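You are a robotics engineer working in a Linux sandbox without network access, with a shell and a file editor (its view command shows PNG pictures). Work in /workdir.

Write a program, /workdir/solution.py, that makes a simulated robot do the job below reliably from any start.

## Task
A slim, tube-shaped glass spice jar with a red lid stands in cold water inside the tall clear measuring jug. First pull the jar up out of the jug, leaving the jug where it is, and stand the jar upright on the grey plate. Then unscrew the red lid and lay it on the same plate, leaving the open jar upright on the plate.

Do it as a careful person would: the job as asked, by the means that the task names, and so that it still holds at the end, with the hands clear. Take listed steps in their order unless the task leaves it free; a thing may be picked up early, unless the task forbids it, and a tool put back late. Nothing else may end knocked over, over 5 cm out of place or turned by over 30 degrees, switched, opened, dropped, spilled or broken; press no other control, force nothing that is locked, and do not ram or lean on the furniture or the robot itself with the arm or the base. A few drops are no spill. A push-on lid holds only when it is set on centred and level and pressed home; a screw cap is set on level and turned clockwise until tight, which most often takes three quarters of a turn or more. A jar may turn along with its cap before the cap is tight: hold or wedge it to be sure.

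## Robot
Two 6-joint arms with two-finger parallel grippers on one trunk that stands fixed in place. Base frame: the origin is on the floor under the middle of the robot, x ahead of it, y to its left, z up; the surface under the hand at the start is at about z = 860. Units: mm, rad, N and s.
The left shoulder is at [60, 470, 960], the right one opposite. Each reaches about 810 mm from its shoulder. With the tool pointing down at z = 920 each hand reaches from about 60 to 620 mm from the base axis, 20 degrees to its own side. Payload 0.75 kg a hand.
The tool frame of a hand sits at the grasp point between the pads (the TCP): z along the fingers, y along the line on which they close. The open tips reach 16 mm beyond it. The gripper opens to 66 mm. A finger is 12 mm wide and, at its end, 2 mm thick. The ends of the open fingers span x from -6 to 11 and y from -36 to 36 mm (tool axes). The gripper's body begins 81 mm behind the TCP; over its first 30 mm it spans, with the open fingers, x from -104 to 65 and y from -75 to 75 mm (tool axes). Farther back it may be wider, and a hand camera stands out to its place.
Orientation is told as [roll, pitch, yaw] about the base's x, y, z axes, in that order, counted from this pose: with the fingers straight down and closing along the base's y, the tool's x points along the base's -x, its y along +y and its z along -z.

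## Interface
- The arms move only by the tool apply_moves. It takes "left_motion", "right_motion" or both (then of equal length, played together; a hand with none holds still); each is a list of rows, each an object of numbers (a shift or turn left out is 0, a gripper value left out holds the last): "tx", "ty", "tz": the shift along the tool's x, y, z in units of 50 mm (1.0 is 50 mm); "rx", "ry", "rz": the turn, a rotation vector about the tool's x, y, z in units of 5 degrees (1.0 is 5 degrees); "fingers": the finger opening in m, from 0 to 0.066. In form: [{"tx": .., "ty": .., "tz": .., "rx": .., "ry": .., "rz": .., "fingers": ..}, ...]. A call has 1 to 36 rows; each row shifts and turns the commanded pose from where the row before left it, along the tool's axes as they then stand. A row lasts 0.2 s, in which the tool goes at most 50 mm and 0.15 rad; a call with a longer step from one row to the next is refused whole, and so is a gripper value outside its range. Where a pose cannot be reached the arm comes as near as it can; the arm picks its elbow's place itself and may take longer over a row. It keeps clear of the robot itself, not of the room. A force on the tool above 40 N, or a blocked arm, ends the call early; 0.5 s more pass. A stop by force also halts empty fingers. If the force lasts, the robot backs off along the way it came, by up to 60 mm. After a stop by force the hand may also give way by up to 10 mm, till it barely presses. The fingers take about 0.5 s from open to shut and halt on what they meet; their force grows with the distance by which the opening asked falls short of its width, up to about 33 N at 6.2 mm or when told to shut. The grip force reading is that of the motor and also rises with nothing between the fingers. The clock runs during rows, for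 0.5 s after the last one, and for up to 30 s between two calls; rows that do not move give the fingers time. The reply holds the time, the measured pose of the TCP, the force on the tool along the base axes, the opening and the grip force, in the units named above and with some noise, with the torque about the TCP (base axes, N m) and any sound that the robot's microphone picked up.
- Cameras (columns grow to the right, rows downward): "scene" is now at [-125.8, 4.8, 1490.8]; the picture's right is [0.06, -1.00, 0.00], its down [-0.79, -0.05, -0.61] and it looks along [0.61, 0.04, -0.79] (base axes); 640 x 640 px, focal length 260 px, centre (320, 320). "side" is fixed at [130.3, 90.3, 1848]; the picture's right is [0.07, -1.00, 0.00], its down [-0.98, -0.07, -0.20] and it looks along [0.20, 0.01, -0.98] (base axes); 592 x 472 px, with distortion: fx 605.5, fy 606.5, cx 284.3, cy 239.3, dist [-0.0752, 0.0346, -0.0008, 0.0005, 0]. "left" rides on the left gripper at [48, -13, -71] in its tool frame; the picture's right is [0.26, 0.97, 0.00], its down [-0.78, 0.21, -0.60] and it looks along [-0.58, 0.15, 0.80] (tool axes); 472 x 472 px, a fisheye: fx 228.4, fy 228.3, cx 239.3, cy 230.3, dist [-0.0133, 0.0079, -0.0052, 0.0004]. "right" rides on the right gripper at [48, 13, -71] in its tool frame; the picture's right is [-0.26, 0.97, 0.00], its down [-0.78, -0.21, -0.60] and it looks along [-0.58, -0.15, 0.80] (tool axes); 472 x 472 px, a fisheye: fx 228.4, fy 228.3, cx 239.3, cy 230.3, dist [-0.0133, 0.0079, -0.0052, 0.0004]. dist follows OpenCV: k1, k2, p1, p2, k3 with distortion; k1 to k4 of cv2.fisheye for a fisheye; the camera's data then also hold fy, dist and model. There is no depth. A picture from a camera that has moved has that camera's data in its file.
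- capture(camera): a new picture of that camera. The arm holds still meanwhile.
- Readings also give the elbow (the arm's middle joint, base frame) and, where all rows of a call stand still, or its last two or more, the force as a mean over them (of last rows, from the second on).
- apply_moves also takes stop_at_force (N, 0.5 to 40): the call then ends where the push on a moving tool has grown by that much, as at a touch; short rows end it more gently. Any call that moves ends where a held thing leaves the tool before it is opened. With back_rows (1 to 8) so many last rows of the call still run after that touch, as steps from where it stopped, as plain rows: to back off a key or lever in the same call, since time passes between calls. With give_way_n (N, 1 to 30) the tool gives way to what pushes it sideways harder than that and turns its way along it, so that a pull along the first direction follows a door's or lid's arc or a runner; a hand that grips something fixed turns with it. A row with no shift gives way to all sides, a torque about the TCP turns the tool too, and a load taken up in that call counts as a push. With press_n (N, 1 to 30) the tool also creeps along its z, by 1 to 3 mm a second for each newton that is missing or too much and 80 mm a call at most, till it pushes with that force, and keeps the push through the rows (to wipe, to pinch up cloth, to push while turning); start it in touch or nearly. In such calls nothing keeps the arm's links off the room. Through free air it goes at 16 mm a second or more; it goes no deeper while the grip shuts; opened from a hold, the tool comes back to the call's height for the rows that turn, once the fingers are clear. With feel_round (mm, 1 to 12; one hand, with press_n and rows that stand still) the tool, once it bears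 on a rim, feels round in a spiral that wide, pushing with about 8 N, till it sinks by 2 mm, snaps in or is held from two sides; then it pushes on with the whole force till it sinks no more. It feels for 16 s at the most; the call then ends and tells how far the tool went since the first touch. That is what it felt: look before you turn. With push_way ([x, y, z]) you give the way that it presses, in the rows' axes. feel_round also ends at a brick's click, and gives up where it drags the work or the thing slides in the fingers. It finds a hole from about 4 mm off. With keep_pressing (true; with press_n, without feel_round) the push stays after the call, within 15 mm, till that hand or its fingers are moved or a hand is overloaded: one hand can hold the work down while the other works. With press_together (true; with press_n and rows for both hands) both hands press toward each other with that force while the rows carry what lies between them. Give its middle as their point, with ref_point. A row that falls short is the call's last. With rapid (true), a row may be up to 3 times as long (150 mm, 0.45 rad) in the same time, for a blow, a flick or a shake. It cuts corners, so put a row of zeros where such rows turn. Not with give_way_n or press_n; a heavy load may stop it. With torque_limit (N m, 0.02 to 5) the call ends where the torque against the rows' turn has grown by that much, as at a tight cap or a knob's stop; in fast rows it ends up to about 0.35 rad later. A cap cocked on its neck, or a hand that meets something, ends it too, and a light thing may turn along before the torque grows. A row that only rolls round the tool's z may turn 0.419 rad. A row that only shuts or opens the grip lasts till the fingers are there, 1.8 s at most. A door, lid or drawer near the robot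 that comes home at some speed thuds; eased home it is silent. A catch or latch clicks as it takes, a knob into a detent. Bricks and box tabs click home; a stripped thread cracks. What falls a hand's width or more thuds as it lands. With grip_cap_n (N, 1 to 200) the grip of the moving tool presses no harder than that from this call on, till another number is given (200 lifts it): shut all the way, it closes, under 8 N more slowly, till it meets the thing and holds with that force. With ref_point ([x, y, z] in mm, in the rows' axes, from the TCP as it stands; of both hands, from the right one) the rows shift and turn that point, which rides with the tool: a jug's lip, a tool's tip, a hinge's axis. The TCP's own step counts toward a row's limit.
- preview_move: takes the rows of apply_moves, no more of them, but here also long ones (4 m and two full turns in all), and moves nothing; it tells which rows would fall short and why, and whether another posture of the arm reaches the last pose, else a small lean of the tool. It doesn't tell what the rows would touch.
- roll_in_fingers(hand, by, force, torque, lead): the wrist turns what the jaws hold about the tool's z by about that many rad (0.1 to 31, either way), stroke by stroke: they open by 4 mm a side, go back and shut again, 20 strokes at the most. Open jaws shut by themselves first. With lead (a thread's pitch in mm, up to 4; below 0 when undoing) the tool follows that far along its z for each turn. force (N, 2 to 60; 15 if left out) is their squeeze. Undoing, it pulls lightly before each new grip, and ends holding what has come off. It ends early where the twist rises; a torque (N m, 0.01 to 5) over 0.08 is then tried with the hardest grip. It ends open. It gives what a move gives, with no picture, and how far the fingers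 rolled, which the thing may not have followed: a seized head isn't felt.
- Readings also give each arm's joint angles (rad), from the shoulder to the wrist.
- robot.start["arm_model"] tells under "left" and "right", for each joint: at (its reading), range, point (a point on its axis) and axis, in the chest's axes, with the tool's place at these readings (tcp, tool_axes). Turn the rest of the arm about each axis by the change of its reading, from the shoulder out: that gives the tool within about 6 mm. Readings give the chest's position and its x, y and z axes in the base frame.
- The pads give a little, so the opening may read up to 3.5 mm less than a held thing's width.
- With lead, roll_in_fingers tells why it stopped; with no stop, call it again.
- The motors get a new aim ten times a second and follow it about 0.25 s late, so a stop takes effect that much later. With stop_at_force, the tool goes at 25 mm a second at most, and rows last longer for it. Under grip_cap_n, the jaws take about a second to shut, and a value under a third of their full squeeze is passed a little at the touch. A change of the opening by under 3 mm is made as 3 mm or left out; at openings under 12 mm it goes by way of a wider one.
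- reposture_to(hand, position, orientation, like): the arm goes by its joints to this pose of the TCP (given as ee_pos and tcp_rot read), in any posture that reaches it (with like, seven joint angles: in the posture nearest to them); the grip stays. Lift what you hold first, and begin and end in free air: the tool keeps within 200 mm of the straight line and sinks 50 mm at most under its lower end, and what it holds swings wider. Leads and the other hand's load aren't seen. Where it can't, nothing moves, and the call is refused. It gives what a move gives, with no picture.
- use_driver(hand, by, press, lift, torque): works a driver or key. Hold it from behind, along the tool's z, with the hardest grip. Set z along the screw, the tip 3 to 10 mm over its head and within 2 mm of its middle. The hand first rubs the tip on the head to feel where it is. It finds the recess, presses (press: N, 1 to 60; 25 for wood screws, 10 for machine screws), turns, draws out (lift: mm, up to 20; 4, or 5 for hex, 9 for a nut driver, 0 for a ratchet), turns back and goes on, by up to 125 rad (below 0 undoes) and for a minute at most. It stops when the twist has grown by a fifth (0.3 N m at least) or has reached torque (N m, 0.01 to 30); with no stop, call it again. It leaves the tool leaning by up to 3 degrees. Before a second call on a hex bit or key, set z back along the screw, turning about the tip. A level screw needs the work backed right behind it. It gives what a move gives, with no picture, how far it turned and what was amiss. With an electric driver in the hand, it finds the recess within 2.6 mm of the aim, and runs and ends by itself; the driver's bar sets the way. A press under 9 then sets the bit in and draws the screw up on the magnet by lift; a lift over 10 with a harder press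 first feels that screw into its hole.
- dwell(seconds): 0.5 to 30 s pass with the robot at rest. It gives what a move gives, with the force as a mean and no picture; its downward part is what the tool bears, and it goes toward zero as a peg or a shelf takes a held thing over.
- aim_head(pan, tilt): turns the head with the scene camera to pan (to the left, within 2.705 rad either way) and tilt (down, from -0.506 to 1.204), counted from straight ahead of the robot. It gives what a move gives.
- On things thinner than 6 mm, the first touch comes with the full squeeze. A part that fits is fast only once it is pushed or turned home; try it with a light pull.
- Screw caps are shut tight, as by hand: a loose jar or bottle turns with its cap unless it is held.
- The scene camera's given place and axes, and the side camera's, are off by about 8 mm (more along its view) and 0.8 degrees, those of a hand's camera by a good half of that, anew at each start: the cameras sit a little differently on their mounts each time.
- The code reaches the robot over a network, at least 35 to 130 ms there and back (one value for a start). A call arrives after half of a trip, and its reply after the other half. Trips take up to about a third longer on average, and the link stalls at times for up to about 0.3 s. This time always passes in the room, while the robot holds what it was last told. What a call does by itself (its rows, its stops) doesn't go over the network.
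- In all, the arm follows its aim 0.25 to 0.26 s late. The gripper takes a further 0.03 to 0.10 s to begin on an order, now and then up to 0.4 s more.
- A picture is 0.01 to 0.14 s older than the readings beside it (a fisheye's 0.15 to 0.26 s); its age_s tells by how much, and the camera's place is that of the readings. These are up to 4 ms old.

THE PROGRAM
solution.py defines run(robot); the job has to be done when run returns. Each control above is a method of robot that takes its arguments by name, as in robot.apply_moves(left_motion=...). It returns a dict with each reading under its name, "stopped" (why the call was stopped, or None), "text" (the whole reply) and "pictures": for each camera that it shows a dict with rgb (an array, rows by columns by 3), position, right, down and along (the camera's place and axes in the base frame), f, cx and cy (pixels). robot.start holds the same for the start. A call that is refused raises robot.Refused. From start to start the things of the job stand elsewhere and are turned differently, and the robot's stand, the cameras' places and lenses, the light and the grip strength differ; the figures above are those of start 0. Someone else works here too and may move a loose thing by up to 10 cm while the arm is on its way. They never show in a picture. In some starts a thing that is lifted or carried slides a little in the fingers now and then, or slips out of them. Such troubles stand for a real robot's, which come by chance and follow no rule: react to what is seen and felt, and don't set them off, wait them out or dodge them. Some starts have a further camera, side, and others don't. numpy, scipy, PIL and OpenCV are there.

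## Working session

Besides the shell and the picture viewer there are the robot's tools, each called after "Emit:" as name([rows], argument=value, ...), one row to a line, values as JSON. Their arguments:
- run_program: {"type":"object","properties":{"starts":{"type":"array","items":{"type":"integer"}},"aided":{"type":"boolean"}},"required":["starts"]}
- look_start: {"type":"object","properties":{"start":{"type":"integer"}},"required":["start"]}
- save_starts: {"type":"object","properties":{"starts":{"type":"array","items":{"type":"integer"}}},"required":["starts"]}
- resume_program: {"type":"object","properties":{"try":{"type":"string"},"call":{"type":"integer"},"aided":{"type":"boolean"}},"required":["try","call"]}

Start 0 reads:
time: 0.0
left_ee_pos: [395.2, 322.2, 1071.5]
left_tcp_rot: [0.003, 0.009, -0.002]
left_contact_force: [0.5, -0.2, 0.5]
left_ft_torque: [0.03, 0.03, 0.02]
left_opening: 66.0
left_gripper_force: 0.1
left_joint angles: [0.414, 0.031, 0.0, 1.496, 0.002, 1.625, 0.412]
left_elbow: [123.1, 441.8, 1257.9]
right_ee_pos: [396.3, -470.9, 1037.0]
right_tcp_rot: [-0.004, 0.009, -0.004]
right_contact_force: [-0.1, 0.2, 0.5]
right_ft_torque: [0.01, 0.0, 0.0]
right_opening: 66.0
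right_gripper_force: 0.1
right_joint angles: [0.0, -0.068, 0.0, 1.728, -0.003, 1.491, 0.002]
right_elbow: [98.9, -470.1, 1263.1]
chest position: [0.1, -0.0, 959.8]
chest axes: [[1.0, 0.0, 0.0], [0.0, 1.0, 0.0], [0.0, 0.0, 1.0]]
head pan, tilt: [0.059, 0.913]
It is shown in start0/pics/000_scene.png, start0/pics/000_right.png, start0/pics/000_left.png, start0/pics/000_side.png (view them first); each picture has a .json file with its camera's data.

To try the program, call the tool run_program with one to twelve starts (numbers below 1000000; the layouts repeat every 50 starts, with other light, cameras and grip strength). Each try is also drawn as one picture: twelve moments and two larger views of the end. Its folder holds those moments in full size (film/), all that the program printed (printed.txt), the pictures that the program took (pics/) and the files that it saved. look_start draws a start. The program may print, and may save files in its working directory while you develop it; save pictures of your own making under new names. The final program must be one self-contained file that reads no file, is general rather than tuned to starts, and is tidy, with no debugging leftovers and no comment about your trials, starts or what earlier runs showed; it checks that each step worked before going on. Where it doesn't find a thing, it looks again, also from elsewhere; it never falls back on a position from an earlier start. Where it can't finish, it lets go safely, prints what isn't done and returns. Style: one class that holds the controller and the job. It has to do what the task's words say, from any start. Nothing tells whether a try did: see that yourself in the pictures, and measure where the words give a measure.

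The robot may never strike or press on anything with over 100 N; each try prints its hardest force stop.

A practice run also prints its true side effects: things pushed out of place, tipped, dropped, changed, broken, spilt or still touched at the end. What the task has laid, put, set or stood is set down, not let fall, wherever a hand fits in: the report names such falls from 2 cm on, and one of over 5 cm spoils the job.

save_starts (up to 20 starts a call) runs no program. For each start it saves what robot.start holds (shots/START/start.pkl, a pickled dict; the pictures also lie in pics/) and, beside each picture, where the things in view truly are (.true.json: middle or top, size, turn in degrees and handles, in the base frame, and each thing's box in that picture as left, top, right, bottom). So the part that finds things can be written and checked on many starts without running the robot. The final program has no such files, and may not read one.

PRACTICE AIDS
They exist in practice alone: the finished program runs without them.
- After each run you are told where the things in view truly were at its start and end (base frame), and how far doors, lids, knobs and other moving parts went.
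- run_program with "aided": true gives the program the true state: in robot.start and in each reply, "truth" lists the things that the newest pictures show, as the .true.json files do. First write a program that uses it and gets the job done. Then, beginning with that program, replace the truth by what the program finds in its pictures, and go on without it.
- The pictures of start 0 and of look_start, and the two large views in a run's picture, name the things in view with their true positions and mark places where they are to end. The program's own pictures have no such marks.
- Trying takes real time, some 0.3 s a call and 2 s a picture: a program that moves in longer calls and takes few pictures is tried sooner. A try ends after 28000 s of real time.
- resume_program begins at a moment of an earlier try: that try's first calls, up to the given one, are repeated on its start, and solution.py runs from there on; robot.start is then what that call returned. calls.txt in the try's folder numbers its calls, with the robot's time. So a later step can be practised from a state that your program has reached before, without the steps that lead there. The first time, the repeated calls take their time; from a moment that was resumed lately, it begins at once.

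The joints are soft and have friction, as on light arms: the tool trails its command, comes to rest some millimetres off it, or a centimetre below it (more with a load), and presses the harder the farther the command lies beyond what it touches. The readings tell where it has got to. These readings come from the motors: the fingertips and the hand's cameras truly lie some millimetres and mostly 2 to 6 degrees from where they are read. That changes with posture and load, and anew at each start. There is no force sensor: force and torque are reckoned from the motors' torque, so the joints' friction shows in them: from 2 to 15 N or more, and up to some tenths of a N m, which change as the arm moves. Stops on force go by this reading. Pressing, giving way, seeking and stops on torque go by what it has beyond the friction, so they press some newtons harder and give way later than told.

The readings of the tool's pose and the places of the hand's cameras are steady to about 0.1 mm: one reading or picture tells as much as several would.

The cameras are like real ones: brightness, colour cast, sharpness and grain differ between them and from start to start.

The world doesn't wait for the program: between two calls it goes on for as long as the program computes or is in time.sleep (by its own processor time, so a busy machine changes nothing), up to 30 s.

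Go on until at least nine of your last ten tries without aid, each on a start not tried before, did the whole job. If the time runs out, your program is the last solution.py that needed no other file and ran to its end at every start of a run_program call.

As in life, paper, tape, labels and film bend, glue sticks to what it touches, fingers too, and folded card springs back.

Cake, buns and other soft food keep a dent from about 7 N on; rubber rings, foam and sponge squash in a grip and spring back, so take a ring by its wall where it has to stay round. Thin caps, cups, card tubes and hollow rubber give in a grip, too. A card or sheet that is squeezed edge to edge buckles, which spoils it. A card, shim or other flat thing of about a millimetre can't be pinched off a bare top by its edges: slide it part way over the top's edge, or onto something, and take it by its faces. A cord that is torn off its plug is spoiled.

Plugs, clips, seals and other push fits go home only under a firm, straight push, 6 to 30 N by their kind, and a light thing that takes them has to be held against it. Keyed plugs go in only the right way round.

```bash
cd /workdir; ls -laR . | head -60; cat start0/pics/*.json; nproc; free -g; python3 -V; pip list 2>/dev/null | head -50
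```

```text
.:
total 16
drwxr-xr-x  4 agent agent 4096 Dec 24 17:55 .
drwxr-xr-x 22 root  root  4096 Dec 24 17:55 ..
drwxr-xr-x  2 agent agent 4096 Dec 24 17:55 pics
drwxr-xr-x  3 agent agent 4096 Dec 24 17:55 start0

./pics:
total 8
drwxr-xr-x 2 agent agent 4096 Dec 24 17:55 .
drwxr-xr-x 4 agent agent 4096 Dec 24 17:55 ..

./start0:
total 12
drwxr-xr-x 3 agent agent 4096 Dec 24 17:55 .
drwxr-xr-x 4 agent agent 4096 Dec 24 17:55 ..
drwxr-xr-x 2 agent agent 4096 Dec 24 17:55 pics

./start0/pics:
total 1548
drwxr-xr-x 2 agent agent   4096 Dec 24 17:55 .
drwxr-xr-x 3 agent agent   4096 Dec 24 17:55 ..
-rw-r--r-- 1 agent agent    272 Jan  1  1970 000_left.json
-rw-r--r-- 1 agent agent 299885 Jan  1  1970 000_left.png
-rw-r--r-- 1 agent agent    276 Jan  1  1970 000_right.json
-rw-r--r-- 1 agent agent 352669 Jan  1  1970 000_right.png
-rw-r--r-- 1 agent agent    194 Jan  1  1970 000_scene.json
-rw-r--r-- 1 agent agent 559223 Jan  1  1970 000_scene.png
-rw-r--r-- 1 agent agent    274 Jan  1  1970 000_side.json
-rw-r--r-- 1 agent agent 339574 Jan  1  1970 000_side.png
{"position": [349.0, 310.0, 1142.9], "right": [-0.255, 0.9669, 0.0058], "down": [0.7812, 0.2025, 0.5906], "along": [0.5698, 0.1551, -0.8069], "f": 228.4, "cx": 239.3, "cy": 230.3, "fy": 228.3, "dist": [-0.0133, 0.0079, -0.0052, 0.0004], "model": "fisheye", "age_s": 0.174}{"position": [348.8, -457.7, 1108.6], "right": [0.2587, 0.9659, -0.0043], "down": [0.7797, -0.2061, 0.5912], "along": [0.5702, -0.1563, -0.8065], "f": 228.4, "cx": 239.3, "cy": 230.3, "fy": 228.3, "dist": [-0.0133, 0.0079, -0.0052, 0.0004], "model": "fisheye", "age_s": 0.206}{"position": [-125.8, 4.8, 1490.8], "right": [0.0592, -0.9982, 0.0], "down": [-0.7895, -0.0468, -0.612], "along": [0.6109, 0.0362, -0.7908], "f": 260.1, "cx": 320.0, "cy": 320.0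, "age_s": 0.027}{"position": [130.3, 90.3, 1848.0], "right": [0.0691, -0.9976, 0.0], "down": [-0.9781, -0.0677, -0.1967], "along": [0.1963, 0.0136, -0.9805], "f": 605.5, "cx": 284.3, "cy": 239.3, "fy": 606.5, "dist": [-0.0752, 0.0346, -0.0008, 0.0005, 0], "model": "radial", "age_s": 0.055}2
               total        used        free      shared  buff/cache   available
Mem:               3           0           3           0           0           3
Swap:              0           0           0
Python 3.13.15
```

View /workdir/start0/pics/000_scene.png

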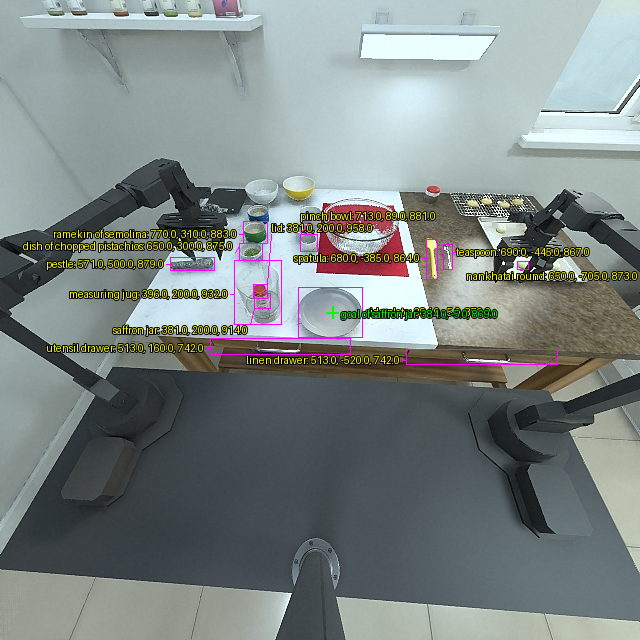

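View /workdir/start0/pics/000_right.png

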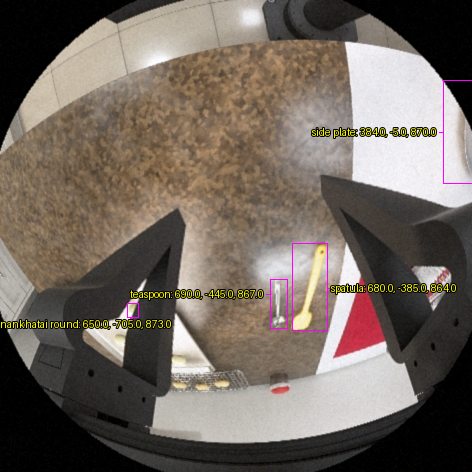

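View /workdir/start0/pics/000_left.png

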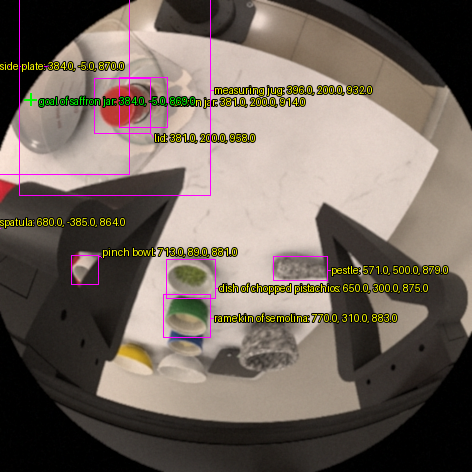

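View /workdir/start0/pics/000_side.png

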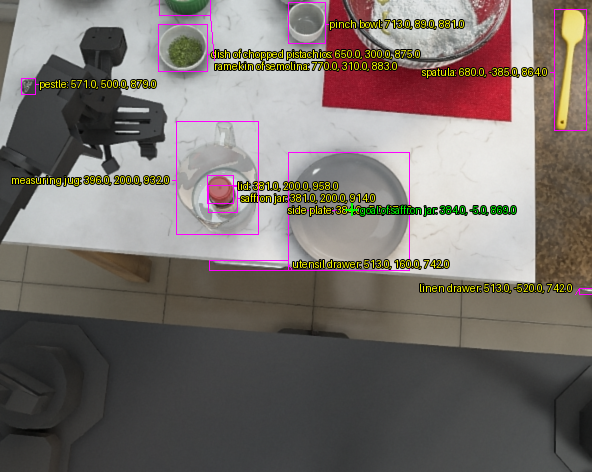

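Emit:
save_starts(starts=[0,1,2,3,4,5,6,7,8,9,10,11,12,13,14,15,16,17,18,19])

```text
shots/0: start.pkl, pics/000_scene.true.json, pics/000_right.true.json, pics/000_left.true.json, pics/000_side.true.json
shots/1: start.pkl, pics/000_scene.true.json, pics/000_right.true.json, pics/000_left.true.json, pics/000_side.true.json
shots/2: start.pkl, pics/000_scene.true.json, pics/000_right.true.json, pics/000_left.true.json, pics/000_side.true.json
shots/3: start.pkl, pics/000_scene.true.json, pics/000_right.true.json, pics/000_left.true.json, pics/000_side.true.json
shots/4: start.pkl, pics/000_scene.true.json, pics/000_right.true.json, pics/000_left.true.json, pics/000_side.true.json
shots/5: start.pkl, pics/000_scene.true.json, pics/000_right.true.json, pics/000_left.true.json, pics/000_side.true.json
shots/6: start.pkl, pics/000_scene.true.json, pics/000_right.true.json, pics/000_left.true.json, pics/000_side.true.json
shots/7: start.pkl, pics/000_scene.true.json, pics/000_right.true.json, pics/000_left.true.json, pics/000_side.true.json
shots/8: start.pkl, pics/000_scene.true.json, pics/000_right.true.json, pics/000_left.true.json, pics/000_side.true.json
shots/9: start.pkl, pics/000_scene.true.json, pics/000_right.true.json, pics/000_left.true.json, pics/000_side.true.json
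shots/10: start.pkl, pics/000_scene.true.json, pics/000_right.true.json, pics/000_left.true.json, pics/000_side.true.json
shots/11: start.pkl, pics/000_scene.true.json, pics/000_right.true.json, pics/000_left.true.json, pics/000_side.true.json
shots/12: start.pkl, pics/000_scene.true.json, pics/000_right.true.json, pics/000_left.true.json, pics/000_side.true.json
shots/13: start.pkl, pics/000_scene.true.json, pics/000_right.true.json, pics/000_left.true.json, pics/000_side.true.json
shots/14: start.pkl, pics/000_scene.true.json, pics/000_right.true.json, pics/000_left.true.json, pics/000_side.true.json
shots/15: start.pkl, pics/000_scene.true.json, pics/000_right.true.json, pics/000_left.true.json, pics/000_side.true.json
shots/16: start.pkl, pics/000_scene.true.json, pics/000_right.true.json, pics/000_left.true.json, pics/000_side.true.json
shots/17: start.pkl, pics/000_scene.true.json, pics/000_right.true.json, pics/000_left.true.json, pics/000_side.true.json
shots/18: start.pkl, pics/000_scene.true.json, pics/000_right.true.json, pics/000_left.true.json, pics/000_side.true.json
shots/19: start.pkl, pics/000_scene.true.json, pics/000_right.true.json, pics/000_left.true.json, pics/000_side.true.json
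```

```bash
cd /workdir; ls shots/0 shots/0/pics; python3 -c "
import pickle,pprint,numpy as np
d=pickle.load(open('shots/0/start.pkl','rb'))
for k,v in d.items():
    if k=='pictures':
        for c,p in v.items():
            print(c,{a:(b.shape if a=='rgb' else b) for a,b in p.items()})
    else: print(k,':',v)
"; cat shots/0/pics/000_scene.true.json
```

```text
shots/0:
pics
start.pkl

shots/0/pics:
000_left.json
000_left.png
000_left.true.json
000_right.json
000_right.png
000_right.true.json
000_scene.json
000_scene.png
000_scene.true.json
000_side.json
000_side.png
000_side.true.json
stopped : None
text : time: 0.0
left_ee_pos: [395.2, 322.2, 1071.5]
left_tcp_rot: [0.003, 0.009, -0.002]
left_contact_force: [0.5, -0.2, 0.5]
left_ft_torque: [0.03, 0.03, 0.02]
left_opening: 66.0
left_gripper_force: 0.1
left_joint angles: [0.414, 0.031, 0.0, 1.496, 0.002, 1.625, 0.412]
left_elbow: [123.1, 441.8, 1257.9]
right_ee_pos: [396.3, -470.9, 1037.0]
right_tcp_rot: [-0.004, 0.009, -0.004]
right_contact_force: [-0.1, 0.2, 0.5]
right_ft_torque: [0.01, 0.0, 0.0]
right_opening: 66.0
right_gripper_force: 0.1
right_joint angles: [0.0, -0.068, 0.0, 1.728, -0.003, 1.491, 0.002]
right_elbow: [98.9, -470.1, 1263.1]
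chest position: [0.1, -0.0, 959.8]
chest axes: [[1.0, 0.0, 0.0], [0.0, 1.0, 0.0], [0.0, 0.0, 1.0]]
head pan, tilt: [0.059, 0.913]
time : 0.0
left_ee_pos : [395.2, 322.2, 1071.5]
left_tcp_rot : [0.003, 0.009, -0.002]
left_contact_force : [0.5, -0.2, 0.5]
left_ft_torque : [0.03, 0.03, 0.02]
left_opening : 66.0
left_gripper_force : 0.1
left_joint angles : [0.414, 0.031, 0.0, 1.496, 0.002, 1.625, 0.412]
left_elbow : [123.1, 441.8, 1257.9]
right_ee_pos : [396.3, -470.9, 1037.0]
right_tcp_rot : [-0.004, 0.009, -0.004]
right_contact_force : [-0.1, 0.2, 0.5]
right_ft_torque : [0.01, 0.0, 0.0]
right_opening : 66.0
right_gripper_force : 0.1
right_joint angles : [0.0, -0.068, 0.0, 1.728, -0.003, 1.491, 0.002]
right_elbow : [98.9, -470.1, 1263.1]
chest position : [0.1, -0.0, 959.8]
chest axes : [[1.0, 0.0, 0.0], [0.0, 1.0, 0.0], [0.0, 0.0, 1.0]]
head pan, tilt : [0.059, 0.913]
scene {'position': array([-125.8,    4.8, 1490.8]), 'right': array([ 0.0592, -0.9982,  0.    ]), 'down': array([-0.7895, -0.0468, -0.612 ]), 'along': array([ 0.6109,  0.0362, -0.7908]), 'f': 260.1, 'cx': 320.0, 'cy': 320.0, 'age_s': 0.027, 'rgb': (640, 640, 3)}
right {'position': array([ 348.8, -457.7, 1108.6]), 'right': array([ 0.2587,  0.9659, -0.0043]), 'down': array([ 0.7797, -0.2061,  0.5912]), 'along': array([ 0.5702, -0.1563, -0.8065]), 'f': 228.4, 'cx': 239.3, 'cy': 230.3, 'fy': 228.3, 'dist': array([-0.0133,  0.0079, -0.0052,  0.0004]), 'model': 'fisheye', 'age_s': 0.206, 'rgb': (472, 472, 3)}
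left {'position': array([ 349. ,  310. , 1142.9]), 'right': array([-0.255 ,  0.9669,  0.0058]), 'down': array([0.7812, 0.2025, 0.5906]), 'along': array([ 0.5698,  0.1551, -0.8069]), 'f': 228.4, 'cx': 239.3, 'cy': 230.3, 'fy': 228.3, 'dist': array([-0.0133,  0.0079, -0.0052,  0.0004]), 'model': 'fisheye', 'age_s': 0.174, 'rgb': (472, 472, 3)}
side {'position': array([ 130.3,   90.3, 1848. ]), 'right': array([ 0.0691, -0.9976,  0.    ]), 'down': array([-0.9781, -0.0677, -0.1967]), 'along': array([ 0.1963,  0.0136, -0.9805]), 'f': 605.5, 'cx': 284.3, 'cy': 239.3, 'fy': 606.5, 'dist': array([-0.0752,  0.0346, -0.0008,  0.0005,  0.    ]), 'model': 'radial', 'age_s': 0.055, 'rgb': (472, 592, 3)}
arm_model : {'left': {'at': [0.41434, 0.03054, 0.0, 1.4961, 0.00105, 1.6256, 0.41242], 'range': [[-3.05433, 3.05433], [-1.81514, 1.22173], [0.0, 0.0], [0.03491, 3.10669], [-3.05433, 3.05433], [-1.8326, 2.19911], [-3.05433, 3.05433]], 'point': [[60.0, 470.0, -48.0], [60.0, 470.0, 0.0], [60.0, 470.0, 0.0], [122.9, 442.3, 298.0], [305.8, 361.9, 306.8], [397.2, 321.7, 311.2], [396.2, 322.0, 206.5]], 'axis': [[0.0, 0.0, -1.0], [0.4027, 0.9154, 0.0], [0.0, 0.0, 0.0], [0.4027, 0.9154, 0.0], [-0.9145, 0.4023, -0.044], [0.4027, 0.9153, -0.001], [0.0102, -0.0034, 0.9999]], 'slides': [False, False, False, False, False, False, False], 'tcp': [395.3, 322.3, 111.5], 'tool_axes': [[-1.0, 0.0012, 0.0094], [0.0012, 1.0, 0.0034], [-0.0094, 0.0034, -1.0]]}, 'right': {'at': [-0.00052, -0.06807, 0.0, 1.72753, -0.00262, 1.49103, 0.00227], 'range': [[-3.05433, 3.05433], [-1.81514, 1.22173], [0.0, 0.0], [0.03491, 3.10669], [-3.05433, 3.05433], [-1.8326, 2.19911], [-3.05433, 3.05433]], 'point': [[60.0, -470.0, -48.1], [60.0, -470.0, 0.0], [60.0, -470.0, 0.0], [99.0, -470.0, 303.4], [298.2, -470.1, 285.6], [397.9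, -470.2, 276.8], [396.9, -470.4, 172.1]], 'axis': [[0.0, 0.0, 1.0], [0.0005, 1.0, 0.0], [0.0, 0.0, 0.0], [0.0005, 1.0, 0.0], [0.9961, -0.0004, -0.0885], [0.0002, 1.0, -0.0026], [-0.0089, -0.0026, -1.0]], 'slides': [False, False, False, False, False, False, False], 'tcp': [396.2, -470.7, 77.1], 'tool_axes': [[-1.0, 0.0033, 0.0081], [0.0033, 1.0, -0.0027], [-0.0081, -0.0026, -1.0]]}}
{"time_s": 0.0, "things": [{"name": "saffron jar", "centre": [381.0, 200.0, 914.0], "size": [43.0, 43.0, 100.0], "yaw": -90.0, "tilt": 0, "foot_top_z": [864.0, 964.0], "box": [254, 293, 270, 308]}, {"name": "side plate", "centre": [384.0, -5.0, 870.0], "size": [200.0, 197.0, 20.0], "yaw": 97.0, "tilt": 0, "foot_top_z": [860.0, 880.0], "box": [298, 287, 362, 337]}, {"name": "lid", "centre": [381.0, 200.0, 958.0], "size": [39.0, 39.0, 18.0], "yaw": -90.0, "tilt": 0, "foot_top_z": [949.0, 967.0], "box": [253, 284, 267, 298]}, {"name": "measuring jug", "centre": [396.0, 200.0, 932.0], "size": [173.0, 120.0, 145.0], "yaw": 0.0, "tilt": 0, "foot_top_z": [860.0, 1005.0], "handles": [[476.0, 200.0, 940.0]], "box": [234, 260, 281, 324]}, {"name": "pestle", "centre": [571.0, 500.0, 879.0], "size": [151.0, 39.0, 39.0], "yaw": -82.0, "tilt": 0, "foot_top_z": [860.0, 899.0], "handles": [[567.0, 530.0, 876.0]], "box": [170, 257, 214, 270]}, {"name": "linen drawer", "centre": [513.0, -520.0, 742.0], "handles": [[300.0, -520.0, 760.0]], "moves": "slides", "axis": [-1.0, 0.0, 0.0], "now": 0.0, "shut_open": [0.0, 340.0], "box": [406, 349, 557, 364]}, {"name": "dish of chopped pistachios", "centre": [650.0, 300.0, 875.0], "size": [85.0, 83.0, 30.0], "yaw": -90.0, "tilt": 0, "foot_top_z": [860.0, 890.0], "box": [239, 243, 262, 260]}, {"name": "spatula", "centre": [680.0, -385.0, 864.0], "size": [240.0, 40.0, 9.0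], "yaw": -8.0, "tilt": 3, "foot_top_z": [858.0, 870.0], "box": [426, 239, 437, 279]}, {"name": "teaspoon", "centre": [690.0, -445.0, 867.0], "size": [140.0, 29.0, 14.0], "yaw": -5.0, "tilt": 0, "foot_top_z": [860.0, 874.0], "handles": [[671.0, -443.0, 867.0]], "box": [443, 244, 452, 269]}, {"name": "nankhatai round", "centre": [650.0, -705.0, 873.0], "size": [37.0, 37.0, 19.0], "yaw": 10.0, "tilt": 0, "foot_top_z": [864.0, 883.0], "box": [517, 261, 528, 269]}, {"name": "utensil drawer", "centre": [513.0, 160.0, 742.0], "handles": [[300.0, 160.0, 760.0]], "moves": "slides", "axis": [-1.0, 0.0, 0.0], "now": 0.0, "shut_open": [0.0, 340.0], "box": [210, 338, 350, 354]}, {"name": "ramekin of semolina", "centre": [770.0, 310.0, 883.0], "size": [90.0, 88.0, 46.0], "yaw": -90.0, "tilt": 0, "foot_top_z": [860.0, 906.0], "box": [243, 221, 267, 243]}, {"name": "pinch bowl", "centre": [713.0, 89.0, 881.0], "size": [64.0, 63.0, 42.0], "yaw": -90.0, "tilt": 0, "foot_top_z": [860.0, 902.0], "box": [300, 234, 317, 251]}]}
```

Emit:
save_starts(starts=[20,21,22,23,24,25,26,27,28,29,30,31,32,33,34,35,36,37,38,39])

```text
shots/20: start.pkl, pics/000_scene.true.json, pics/000_right.true.json, pics/000_left.true.json, pics/000_side.true.json
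shots/21: start.pkl, pics/000_scene.true.json, pics/000_right.true.json, pics/000_left.true.json, pics/000_side.true.json
shots/22: start.pkl, pics/000_scene.true.json, pics/000_right.true.json, pics/000_left.true.json, pics/000_side.true.json
shots/23: start.pkl, pics/000_scene.true.json, pics/000_right.true.json, pics/000_left.true.json, pics/000_side.true.json
shots/24: start.pkl, pics/000_scene.true.json, pics/000_right.true.json, pics/000_left.true.json, pics/000_side.true.json
shots/25: start.pkl, pics/000_scene.true.json, pics/000_right.true.json, pics/000_left.true.json, pics/000_side.true.json
shots/26: start.pkl, pics/000_scene.true.json, pics/000_right.true.json, pics/000_left.true.json, pics/000_side.true.json
shots/27: start.pkl, pics/000_scene.true.json, pics/000_right.true.json, pics/000_left.true.json, pics/000_side.true.json
shots/28: start.pkl, pics/000_scene.true.json, pics/000_right.true.json, pics/000_left.true.json, pics/000_side.true.json
shots/29: start.pkl, pics/000_scene.true.json, pics/000_right.true.json, pics/000_left.true.json, pics/000_side.true.json
shots/30: start.pkl, pics/000_scene.true.json, pics/000_right.true.json, pics/000_left.true.json, pics/000_side.true.json
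shots/31: start.pkl, pics/000_scene.true.json, pics/000_right.true.json, pics/000_left.true.json, pics/000_side.true.json
shots/32: start.pkl, pics/000_scene.true.json, pics/000_right.true.json, pics/000_left.true.json, pics/000_side.true.json
shots/33: start.pkl, pics/000_scene.true.json, pics/000_right.true.json, pics/000_left.true.json, pics/000_side.true.json
shots/34: start.pkl, pics/000_scene.true.json, pics/000_right.true.json, pics/000_left.true.json, pics/000_side.true.json
shots/35: start.pkl, pics/000_scene.true.json, pics/000_right.true.json, pics/000_left.true.json, pics/000_side.true.json
shots/36: start.pkl, pics/000_scene.true.json, pics/000_right.true.json, pics/000_left.true.json, pics/000_side.true.json
shots/37: start.pkl, pics/000_scene.true.json, pics/000_right.true.json, pics/000_left.true.json, pics/000_side.true.json
shots/38: start.pkl, pics/000_scene.true.json, pics/000_right.true.json, pics/000_left.true.json, pics/000_side.true.json
shots/39: start.pkl, pics/000_scene.true.json, pics/000_right.true.json, pics/000_left.true.json, pics/000_side.true.json
```

```bash
cd /workdir; mkdir -p tools out; cat > tools/summ.py <<'E'
import pickle,json,glob,os,numpy as np
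for s in sorted(int(x) for x in os.listdir('shots')):
    d=pickle.load(open(f'shots/{s}/start.pkl','rb'))
    T={}
    for f in glob.glob(f'shots/{s}/pics/*.true.json'):
        for t in json.load(open(f))['things']: T[t['name']]=t
    g=lambda n:[t for k,t in T.items() if n in k]
    jar=[t for k,t in T.items() if 'jar' in k][0]; jug=g('jug')[0]; pl=g('plate')[0]; lid=T['lid']
    print(s,'side' in d['pictures'],'jar',jar['centre'],jar['size'],jar['foot_top_z'],'lid',lid['size'],lid['foot_top_z'],'jug',jug['centre'][:2],jug['size'],jug['yaw'],'pl',pl['centre'],pl['size'],'L',d['left_ee_pos'],'R',d['right_ee_pos'])
E
python3 tools/summ.py
```

```text
0 True jar [381.0, 200.0, 914.0] [43.0, 43.0, 100.0] [864.0, 964.0] lid [39.0, 39.0, 18.0] [949.0, 967.0] jug [396.0, 200.0] [173.0, 120.0, 145.0] 0.0 pl [384.0, -5.0, 870.0] [200.0, 197.0, 20.0] L [395.2, 322.2, 1071.5] R [396.3, -470.9, 1037.0]
1 True jar [440.0, 190.0, 914.0] [43.0, 43.0, 100.0] [864.0, 964.0] lid [39.0, 39.0, 18.0] [949.0, 967.0] jug [455.0, 190.0] [173.0, 120.0, 145.0] 0.0 pl [394.0, -65.0, 870.0] [200.0, 197.0, 20.0] L [308.8, 283.1, 1141.7] R [284.7, -56.2, 1096.9]
2 True jar [490.0, 214.0, 914.0] [43.0, 43.0, 100.0] [864.0, 964.0] lid [39.0, 39.0, 18.0] [949.0, 967.0] jug [505.0, 214.0] [173.0, 120.0, 145.0] 0.0 pl [459.0, 11.0, 870.0] [200.0, 197.0, 20.0] L [355.4, 264.1, 1071.4] R [395.9, -470.5, 1036.5]
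3 True jar [440.0, 66.0, 914.0] [43.0, 43.0, 100.0] [864.0, 964.0] lid [39.0, 39.0, 18.0] [949.0, 967.0] jug [455.0, 66.0] [173.0, 120.0, 145.0] 0.0 pl [437.0, -189.0, 870.0] [200.0, 197.0, 20.0] L [268.4, 109.6, 1071.4] R [275.5, -90.6, 1070.5]
4 True jar [440.0, 104.0, 914.0] [43.0, 43.0, 100.0] [864.0, 964.0] lid [39.0, 39.0, 18.0] [949.0, 967.0] jug [455.0, 104.0] [173.0, 120.0, 145.0] 0.0 pl [408.0, -278.0, 870.0] [200.0, 197.0, 20.0] L [323.0, 723.7, 1098.4] R [277.7, -83.9, 1070.5]
5 True jar [408.0, 100.0, 914.0] [43.0, 43.0, 100.0] [864.0, 964.0] lid [39.0, 39.0, 18.0] [949.0, 967.0] jug [423.0, 100.0] [173.0, 120.0, 145.0] 0.0 pl [427.0, -252.0, 870.0] [200.0, 197.0, 20.0] L [269.2, 109.9, 1070.9] R [262.4, -123.4, 1071.2]
6 True jar [490.0, 117.0, 914.0] [43.0, 43.0, 100.0] [864.0, 964.0] lid [39.0, 39.0, 18.0] [949.0, 967.0] jug [505.0, 117.0] [173.0, 120.0, 145.0] 0.0 pl [449.0, -134.0, 870.0] [200.0, 197.0, 20.0] L [308.1, 175.5, 1071.5] R [281.3, -68.1, 1070.8]
7 True jar [440.0, 187.0, 914.0] [43.0, 43.0, 100.0] [864.0, 964.0] lid [39.0, 39.0, 18.0] [949.0, 967.0] jug [455.0, 187.0] [173.0, 120.0, 145.0] 0.0 pl [422.0, -123.0, 870.0] [200.0, 197.0, 20.0] L [385.2, 331.1, 1072.2] R [285.7, -50.1, 1070.4]
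8 True jar [440.0, 59.0, 914.0] [43.0, 43.0, 100.0] [864.0, 964.0] lid [39.0, 39.0, 18.0] [949.0, 967.0] jug [455.0, 59.0] [173.0, 120.0, 145.0] 0.0 pl [387.0, -175.0, 870.0] [200.0, 197.0, 20.0] L [266.8, 114.2, 1122.7] R [269.0, -108.6, 1116.0]
9 True jar [396.0, 150.0, 914.0] [43.0, 43.0, 100.0] [864.0, 964.0] lid [39.0, 39.0, 18.0] [949.0, 967.0] jug [411.0, 150.0] [173.0, 120.0, 145.0] 0.0 pl [456.0, -32.0, 870.0] [200.0, 197.0, 20.0] L [320.9, 269.2, 1117.7] R [281.7, -69.1, 1070.7]
10 True jar [440.0, 191.0, 914.0] [43.0, 43.0, 100.0] [864.0, 964.0] lid [39.0, 39.0, 18.0] [949.0, 967.0] jug [455.0, 191.0] [173.0, 120.0, 145.0] 0.0 pl [407.0, -157.0, 870.0] [200.0, 197.0, 20.0] L [322.7, 265.8, 1125.4] R [283.3, -62.2, 1070.4]
11 True jar [440.0, 62.0, 914.0] [43.0, 43.0, 100.0] [864.0, 964.0] lid [39.0, 39.0, 18.0] [949.0, 967.0] jug [455.0, 62.0] [173.0, 120.0, 145.0] 0.0 pl [398.0, -212.0, 870.0] [200.0, 197.0, 20.0] L [314.2, 164.5, 1071.6] R [312.0, -168.2, 1101.5]
12 True jar [432.0, 100.0, 914.0] [43.0, 43.0, 100.0] [864.0, 964.0] lid [39.0, 39.0, 18.0] [949.0, 967.0] jug [447.0, 100.0] [173.0, 120.0, 145.0] 0.0 pl [476.0, -135.0, 870.0] [200.0, 197.0, 20.0] L [307.6, 175.2, 1071.8] R [281.8, -69.2, 1069.8]
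13 True jar [461.0, 150.0, 914.0] [43.0, 43.0, 100.0] [864.0, 964.0] lid [39.0, 39.0, 18.0] [949.0, 967.0] jug [476.0, 150.0] [173.0, 120.0, 145.0] 0.0 pl [457.0, -247.0, 870.0] [200.0, 197.0, 20.0] L [308.8, 174.2, 1071.3] R [273.9, -95.7, 1070.5]
14 True jar [490.0, 260.0, 914.0] [43.0, 43.0, 100.0] [864.0, 964.0] lid [39.0, 39.0, 18.0] [949.0, 967.0] jug [505.0, 260.0] [173.0, 120.0, 145.0] 0.0 pl [460.0, -139.0, 870.0] [200.0, 197.0, 20.0] L [312.1, 278.9, 1148.9] R [396.0, -469.2, 1036.4]
15 True jar [438.0, 100.0, 914.0] [43.0, 43.0, 100.0] [864.0, 964.0] lid [39.0, 39.0, 18.0] [949.0, 967.0] jug [453.0, 100.0] [173.0, 120.0, 145.0] 0.0 pl [461.0, -244.0, 870.0] [200.0, 197.0, 20.0] L [319.1, 726.4, 1064.4] R [268.2, -109.3, 1103.2]
16 True jar [390.0, 134.0, 914.0] [43.0, 43.0, 100.0] [864.0, 964.0] lid [39.0, 39.0, 18.0] [949.0, 967.0] jug [405.0, 134.0] [173.0, 120.0, 145.0] 0.0 pl [373.0, -119.0, 870.0] [200.0, 197.0, 20.0] L [284.2, 212.0, 1146.3] R [284.6, -54.1, 1069.9]
17 True jar [490.0, 250.0, 914.0] [43.0, 43.0, 100.0] [864.0, 964.0] lid [39.0, 39.0, 18.0] [949.0, 967.0] jug [505.0, 250.0] [173.0, 120.0, 145.0] 0.0 pl [457.0, -13.0, 870.0] [200.0, 197.0, 20.0] L [377.1, 388.9, 1096.9] R [288.1, -36.6, 1070.0]
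18 True jar [390.0, 142.0, 914.0] [43.0, 43.0, 100.0] [864.0, 964.0] lid [39.0, 39.0, 18.0] [949.0, 967.0] jug [405.0, 142.0] [173.0, 120.0, 145.0] 0.0 pl [384.0, -233.0, 870.0] [200.0, 197.0, 20.0] L [312.5, 166.6, 1071.1] R [276.0, -88.5, 1070.6]
19 True jar [408.0, 150.0, 914.0] [43.0, 43.0, 100.0] [864.0, 964.0] lid [39.0, 39.0, 18.0] [949.0, 967.0] jug [423.0, 150.0] [173.0, 120.0, 145.0] 0.0 pl [380.0, -232.0, 870.0] [200.0, 197.0, 20.0] L [348.0, 233.4, 1092.8] R [274.4, -93.6, 1110.3]
20 True jar [395.0, 200.0, 914.0] [43.0, 43.0, 100.0] [864.0, 964.0] lid [39.0, 39.0, 18.0] [949.0, 967.0] jug [410.0, 200.0] [173.0, 120.0, 145.0] 0.0 pl [405.0, -124.0, 870.0] [200.0, 197.0, 20.0] L [277.5, 220.5, 1160.9] R [289.6, -15.8, 1070.0]
21 True jar [390.0, 82.0, 914.0] [43.0, 43.0, 100.0] [864.0, 964.0] lid [39.0, 39.0, 18.0] [949.0, 967.0] jug [405.0, 82.0] [173.0, 120.0, 145.0] 0.0 pl [328.0, -228.0, 870.0] [200.0, 197.0, 20.0] L [270.4, 105.3, 1104.7] R [275.1, -92.7, 1070.7]
22 True jar [410.0, 150.0, 914.0] [43.0, 43.0, 100.0] [864.0, 964.0] lid [39.0, 39.0, 18.0] [949.0, 967.0] jug [425.0, 150.0] [173.0, 120.0, 145.0] 0.0 pl [401.0, -50.0, 870.0] [200.0, 197.0, 20.0] L [274.7, 224.6, 1136.9] R [289.3, -21.2, 1070.0]
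23 True jar [440.0, 65.0, 914.0] [43.0, 43.0, 100.0] [864.0, 964.0] lid [39.0, 39.0, 18.0] [949.0, 967.0] jug [455.0, 65.0] [173.0, 120.0, 145.0] 0.0 pl [387.0, -154.0, 870.0] [200.0, 197.0, 20.0] L [264.1, 119.0, 1070.8] R [272.9, -97.6, 1071.1]
24 True jar [440.0, 113.0, 914.0] [43.0, 43.0, 100.0] [864.0, 964.0] lid [39.0, 39.0, 18.0] [949.0, 967.0] jug [455.0, 113.0] [173.0, 120.0, 145.0] 0.0 pl [402.0, -158.0, 870.0] [200.0, 197.0, 20.0] L [350.6, 229.2, 1071.4] R [269.4, -108.1, 1071.0]
25 True jar [431.0, 150.0, 914.0] [43.0, 43.0, 100.0] [864.0, 964.0] lid [39.0, 39.0, 18.0] [949.0, 967.0] jug [446.0, 150.0] [173.0, 120.0, 145.0] 0.0 pl [463.0, -55.0, 870.0] [200.0, 197.0, 20.0] L [293.4, 198.6, 1103.2] R [285.9, -49.7, 1070.5]
26 True jar [390.0, 243.0, 914.0] [43.0, 43.0, 100.0] [864.0, 964.0] lid [39.0, 39.0, 18.0] [949.0, 967.0] jug [405.0, 243.0] [173.0, 120.0, 145.0] 0.0 pl [378.0, 46.0, 870.0] [200.0, 197.0, 20.0] L [301.2, 291.1, 1134.0] R [395.9, -470.3, 1037.0]
27 True jar [440.0, 84.0, 914.0] [43.0, 43.0, 100.0] [864.0, 964.0] lid [39.0, 39.0, 18.0] [949.0, 967.0] jug [455.0, 84.0] [173.0, 120.0, 145.0] 0.0 pl [421.0, -270.0, 870.0] [200.0, 197.0, 20.0] L [329.6, 715.3, 1059.1] R [312.7, -166.2, 1071.2]
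28 True jar [440.0, 255.0, 914.0] [43.0, 43.0, 100.0] [864.0, 964.0] lid [39.0, 39.0, 18.0] [949.0, 967.0] jug [455.0, 255.0] [173.0, 120.0, 145.0] 0.0 pl [404.0, 40.0, 870.0] [200.0, 197.0, 20.0] L [339.7, 349.8, 1146.5] R [396.4, -470.8, 1036.3]
29 True jar [440.0, 148.0, 914.0] [43.0, 43.0, 100.0] [864.0, 964.0] lid [39.0, 39.0, 18.0] [949.0, 967.0] jug [455.0, 148.0] [173.0, 120.0, 145.0] 0.0 pl [456.0, -95.0, 870.0] [200.0, 197.0, 20.0] L [357.1, 218.2, 1071.4] R [286.7, -43.1, 1069.5]
30 True jar [440.0, 261.0, 914.0] [43.0, 43.0, 100.0] [864.0, 964.0] lid [39.0, 39.0, 18.0] [949.0, 967.0] jug [455.0, 261.0] [173.0, 120.0, 145.0] 0.0 pl [387.0, -113.0, 870.0] [200.0, 197.0, 20.0] L [353.0, 294.1, 1071.4] R [395.9, -469.3, 1036.5]
31 True jar [490.0, 166.0, 914.0] [43.0, 43.0, 100.0] [864.0, 964.0] lid [39.0, 39.0, 18.0] [949.0, 967.0] jug [505.0, 166.0] [173.0, 120.0, 145.0] 0.0 pl [455.0, -47.0, 870.0] [200.0, 197.0, 20.0] L [340.0, 244.2, 1071.6] R [282.4, -65.8, 1070.0]
32 True jar [440.0, 118.0, 914.0] [43.0, 43.0, 100.0] [864.0, 964.0] lid [39.0, 39.0, 18.0] [949.0, 967.0] jug [455.0, 118.0] [173.0, 120.0, 145.0] 0.0 pl [416.0, -208.0, 870.0] [200.0, 197.0, 20.0] L [357.2, 217.0, 1071.4] R [278.8, -79.2, 1070.5]
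33 True jar [440.0, 153.0, 914.0] [43.0, 43.0, 100.0] [864.0, 964.0] lid [39.0, 39.0, 18.0] [949.0, 967.0] jug [455.0, 153.0] [173.0, 120.0, 145.0] 0.0 pl [399.0, -61.0, 870.0] [200.0, 197.0, 20.0] L [276.6, 221.5, 1139.2] R [280.8, -70.3, 1071.1]
34 True jar [490.0, 136.0, 914.0] [43.0, 43.0, 100.0] [864.0, 964.0] lid [39.0, 39.0, 18.0] [949.0, 967.0] jug [505.0, 136.0] [173.0, 120.0, 145.0] 0.0 pl [424.0, -144.0, 870.0] [200.0, 197.0, 20.0] L [307.9, 175.2, 1113.9] R [279.4, -79.1, 1110.4]
35 True jar [390.0, 101.0, 914.0] [43.0, 43.0, 100.0] [864.0, 964.0] lid [39.0, 39.0, 18.0] [949.0, 967.0] jug [405.0, 101.0] [173.0, 120.0, 145.0] 0.0 pl [365.0, -250.0, 870.0] [200.0, 197.0, 20.0] L [271.1, 104.4, 1071.0] R [275.8, -88.5, 1070.1]
36 True jar [440.0, 78.0, 914.0] [43.0, 43.0, 100.0] [864.0, 964.0] lid [39.0, 39.0, 18.0] [949.0, 967.0] jug [455.0, 78.0] [173.0, 120.0, 145.0] 0.0 pl [438.0, -150.0, 870.0] [200.0, 197.0, 20.0] L [263.0, 121.8, 1071.3] R [278.0, -84.4, 1113.7]
37 True jar [352.0, 150.0, 914.0] [43.0, 43.0, 100.0] [864.0, 964.0] lid [39.0, 39.0, 18.0] [949.0, 967.0] jug [367.0, 150.0] [173.0, 120.0, 145.0] 0.0 pl [408.0, -146.0, 870.0] [200.0, 197.0, 20.0] L [320.2, 270.4, 1100.9] R [281.8, -68.1, 1070.6]
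38 True jar [440.0, 116.0, 914.0] [43.0, 43.0, 100.0] [864.0, 964.0] lid [39.0, 39.0, 18.0] [949.0, 967.0] jug [455.0, 116.0] [173.0, 120.0, 145.0] 0.0 pl [426.0, -213.0, 870.0] [200.0, 197.0, 20.0] L [307.7, 737.8, 1061.4] R [275.4, -88.7, 1070.9]
39 True jar [440.0, 44.0, 914.0] [43.0, 43.0, 100.0] [864.0, 964.0] lid [39.0, 39.0, 18.0] [949.0, 967.0] jug [455.0, 44.0] [173.0, 120.0, 145.0] 0.0 pl [402.0, -346.0, 870.0] [200.0, 197.0, 20.0] L [355.8, 683.2, 1059.4] R [316.2, -160.7, 1094.5]
```

```bash
cd /workdir; cat > tools/mont.py <<'E'
import sys,cv2,numpy as np
def mont(ims,cols,out,size=None):
    if size: ims=[cv2.resize(i,size,interpolation=cv2.INTER_AREA if i.shape[1]>size[0] else cv2.INTER_CUBIC) for i in ims]
    h=max(i.shape[0] for i in ims); w=max(i.shape[1] for i in ims)
    rows=(len(ims)+cols-1)//cols
    M=np.zeros((rows*h,cols*w,3),np.uint8)
    for k,i in enumerate(ims): M[k//cols*h:k//cols*h+i.shape[0],k%cols*w:k%cols*w+i.shape[1]]=i
    cv2.imwrite(out,M)
if __name__=='__main__':
    mont([cv2.imread(f) for f in sys.argv[3:]],int(sys.argv[1]),sys.argv[2])
E
python3 - <<'E'
import sys; sys.path.insert(0,'tools')
from mont import *
import pickle
ims=[]
for s in range(0,12):
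    d=pickle.load(open(f'shots/{s}/start.pkl','rb'))
    im=d['pictures']['scene']['rgb'][140:420,100:520,::-1].copy()
    cv2.putText(im,str(s),(5,20),0,0.7,(0,0,255),2)
    ims.append(im)
mont(ims,3,'out/m.png',(560,373))
E
```

```text
(no output)
```

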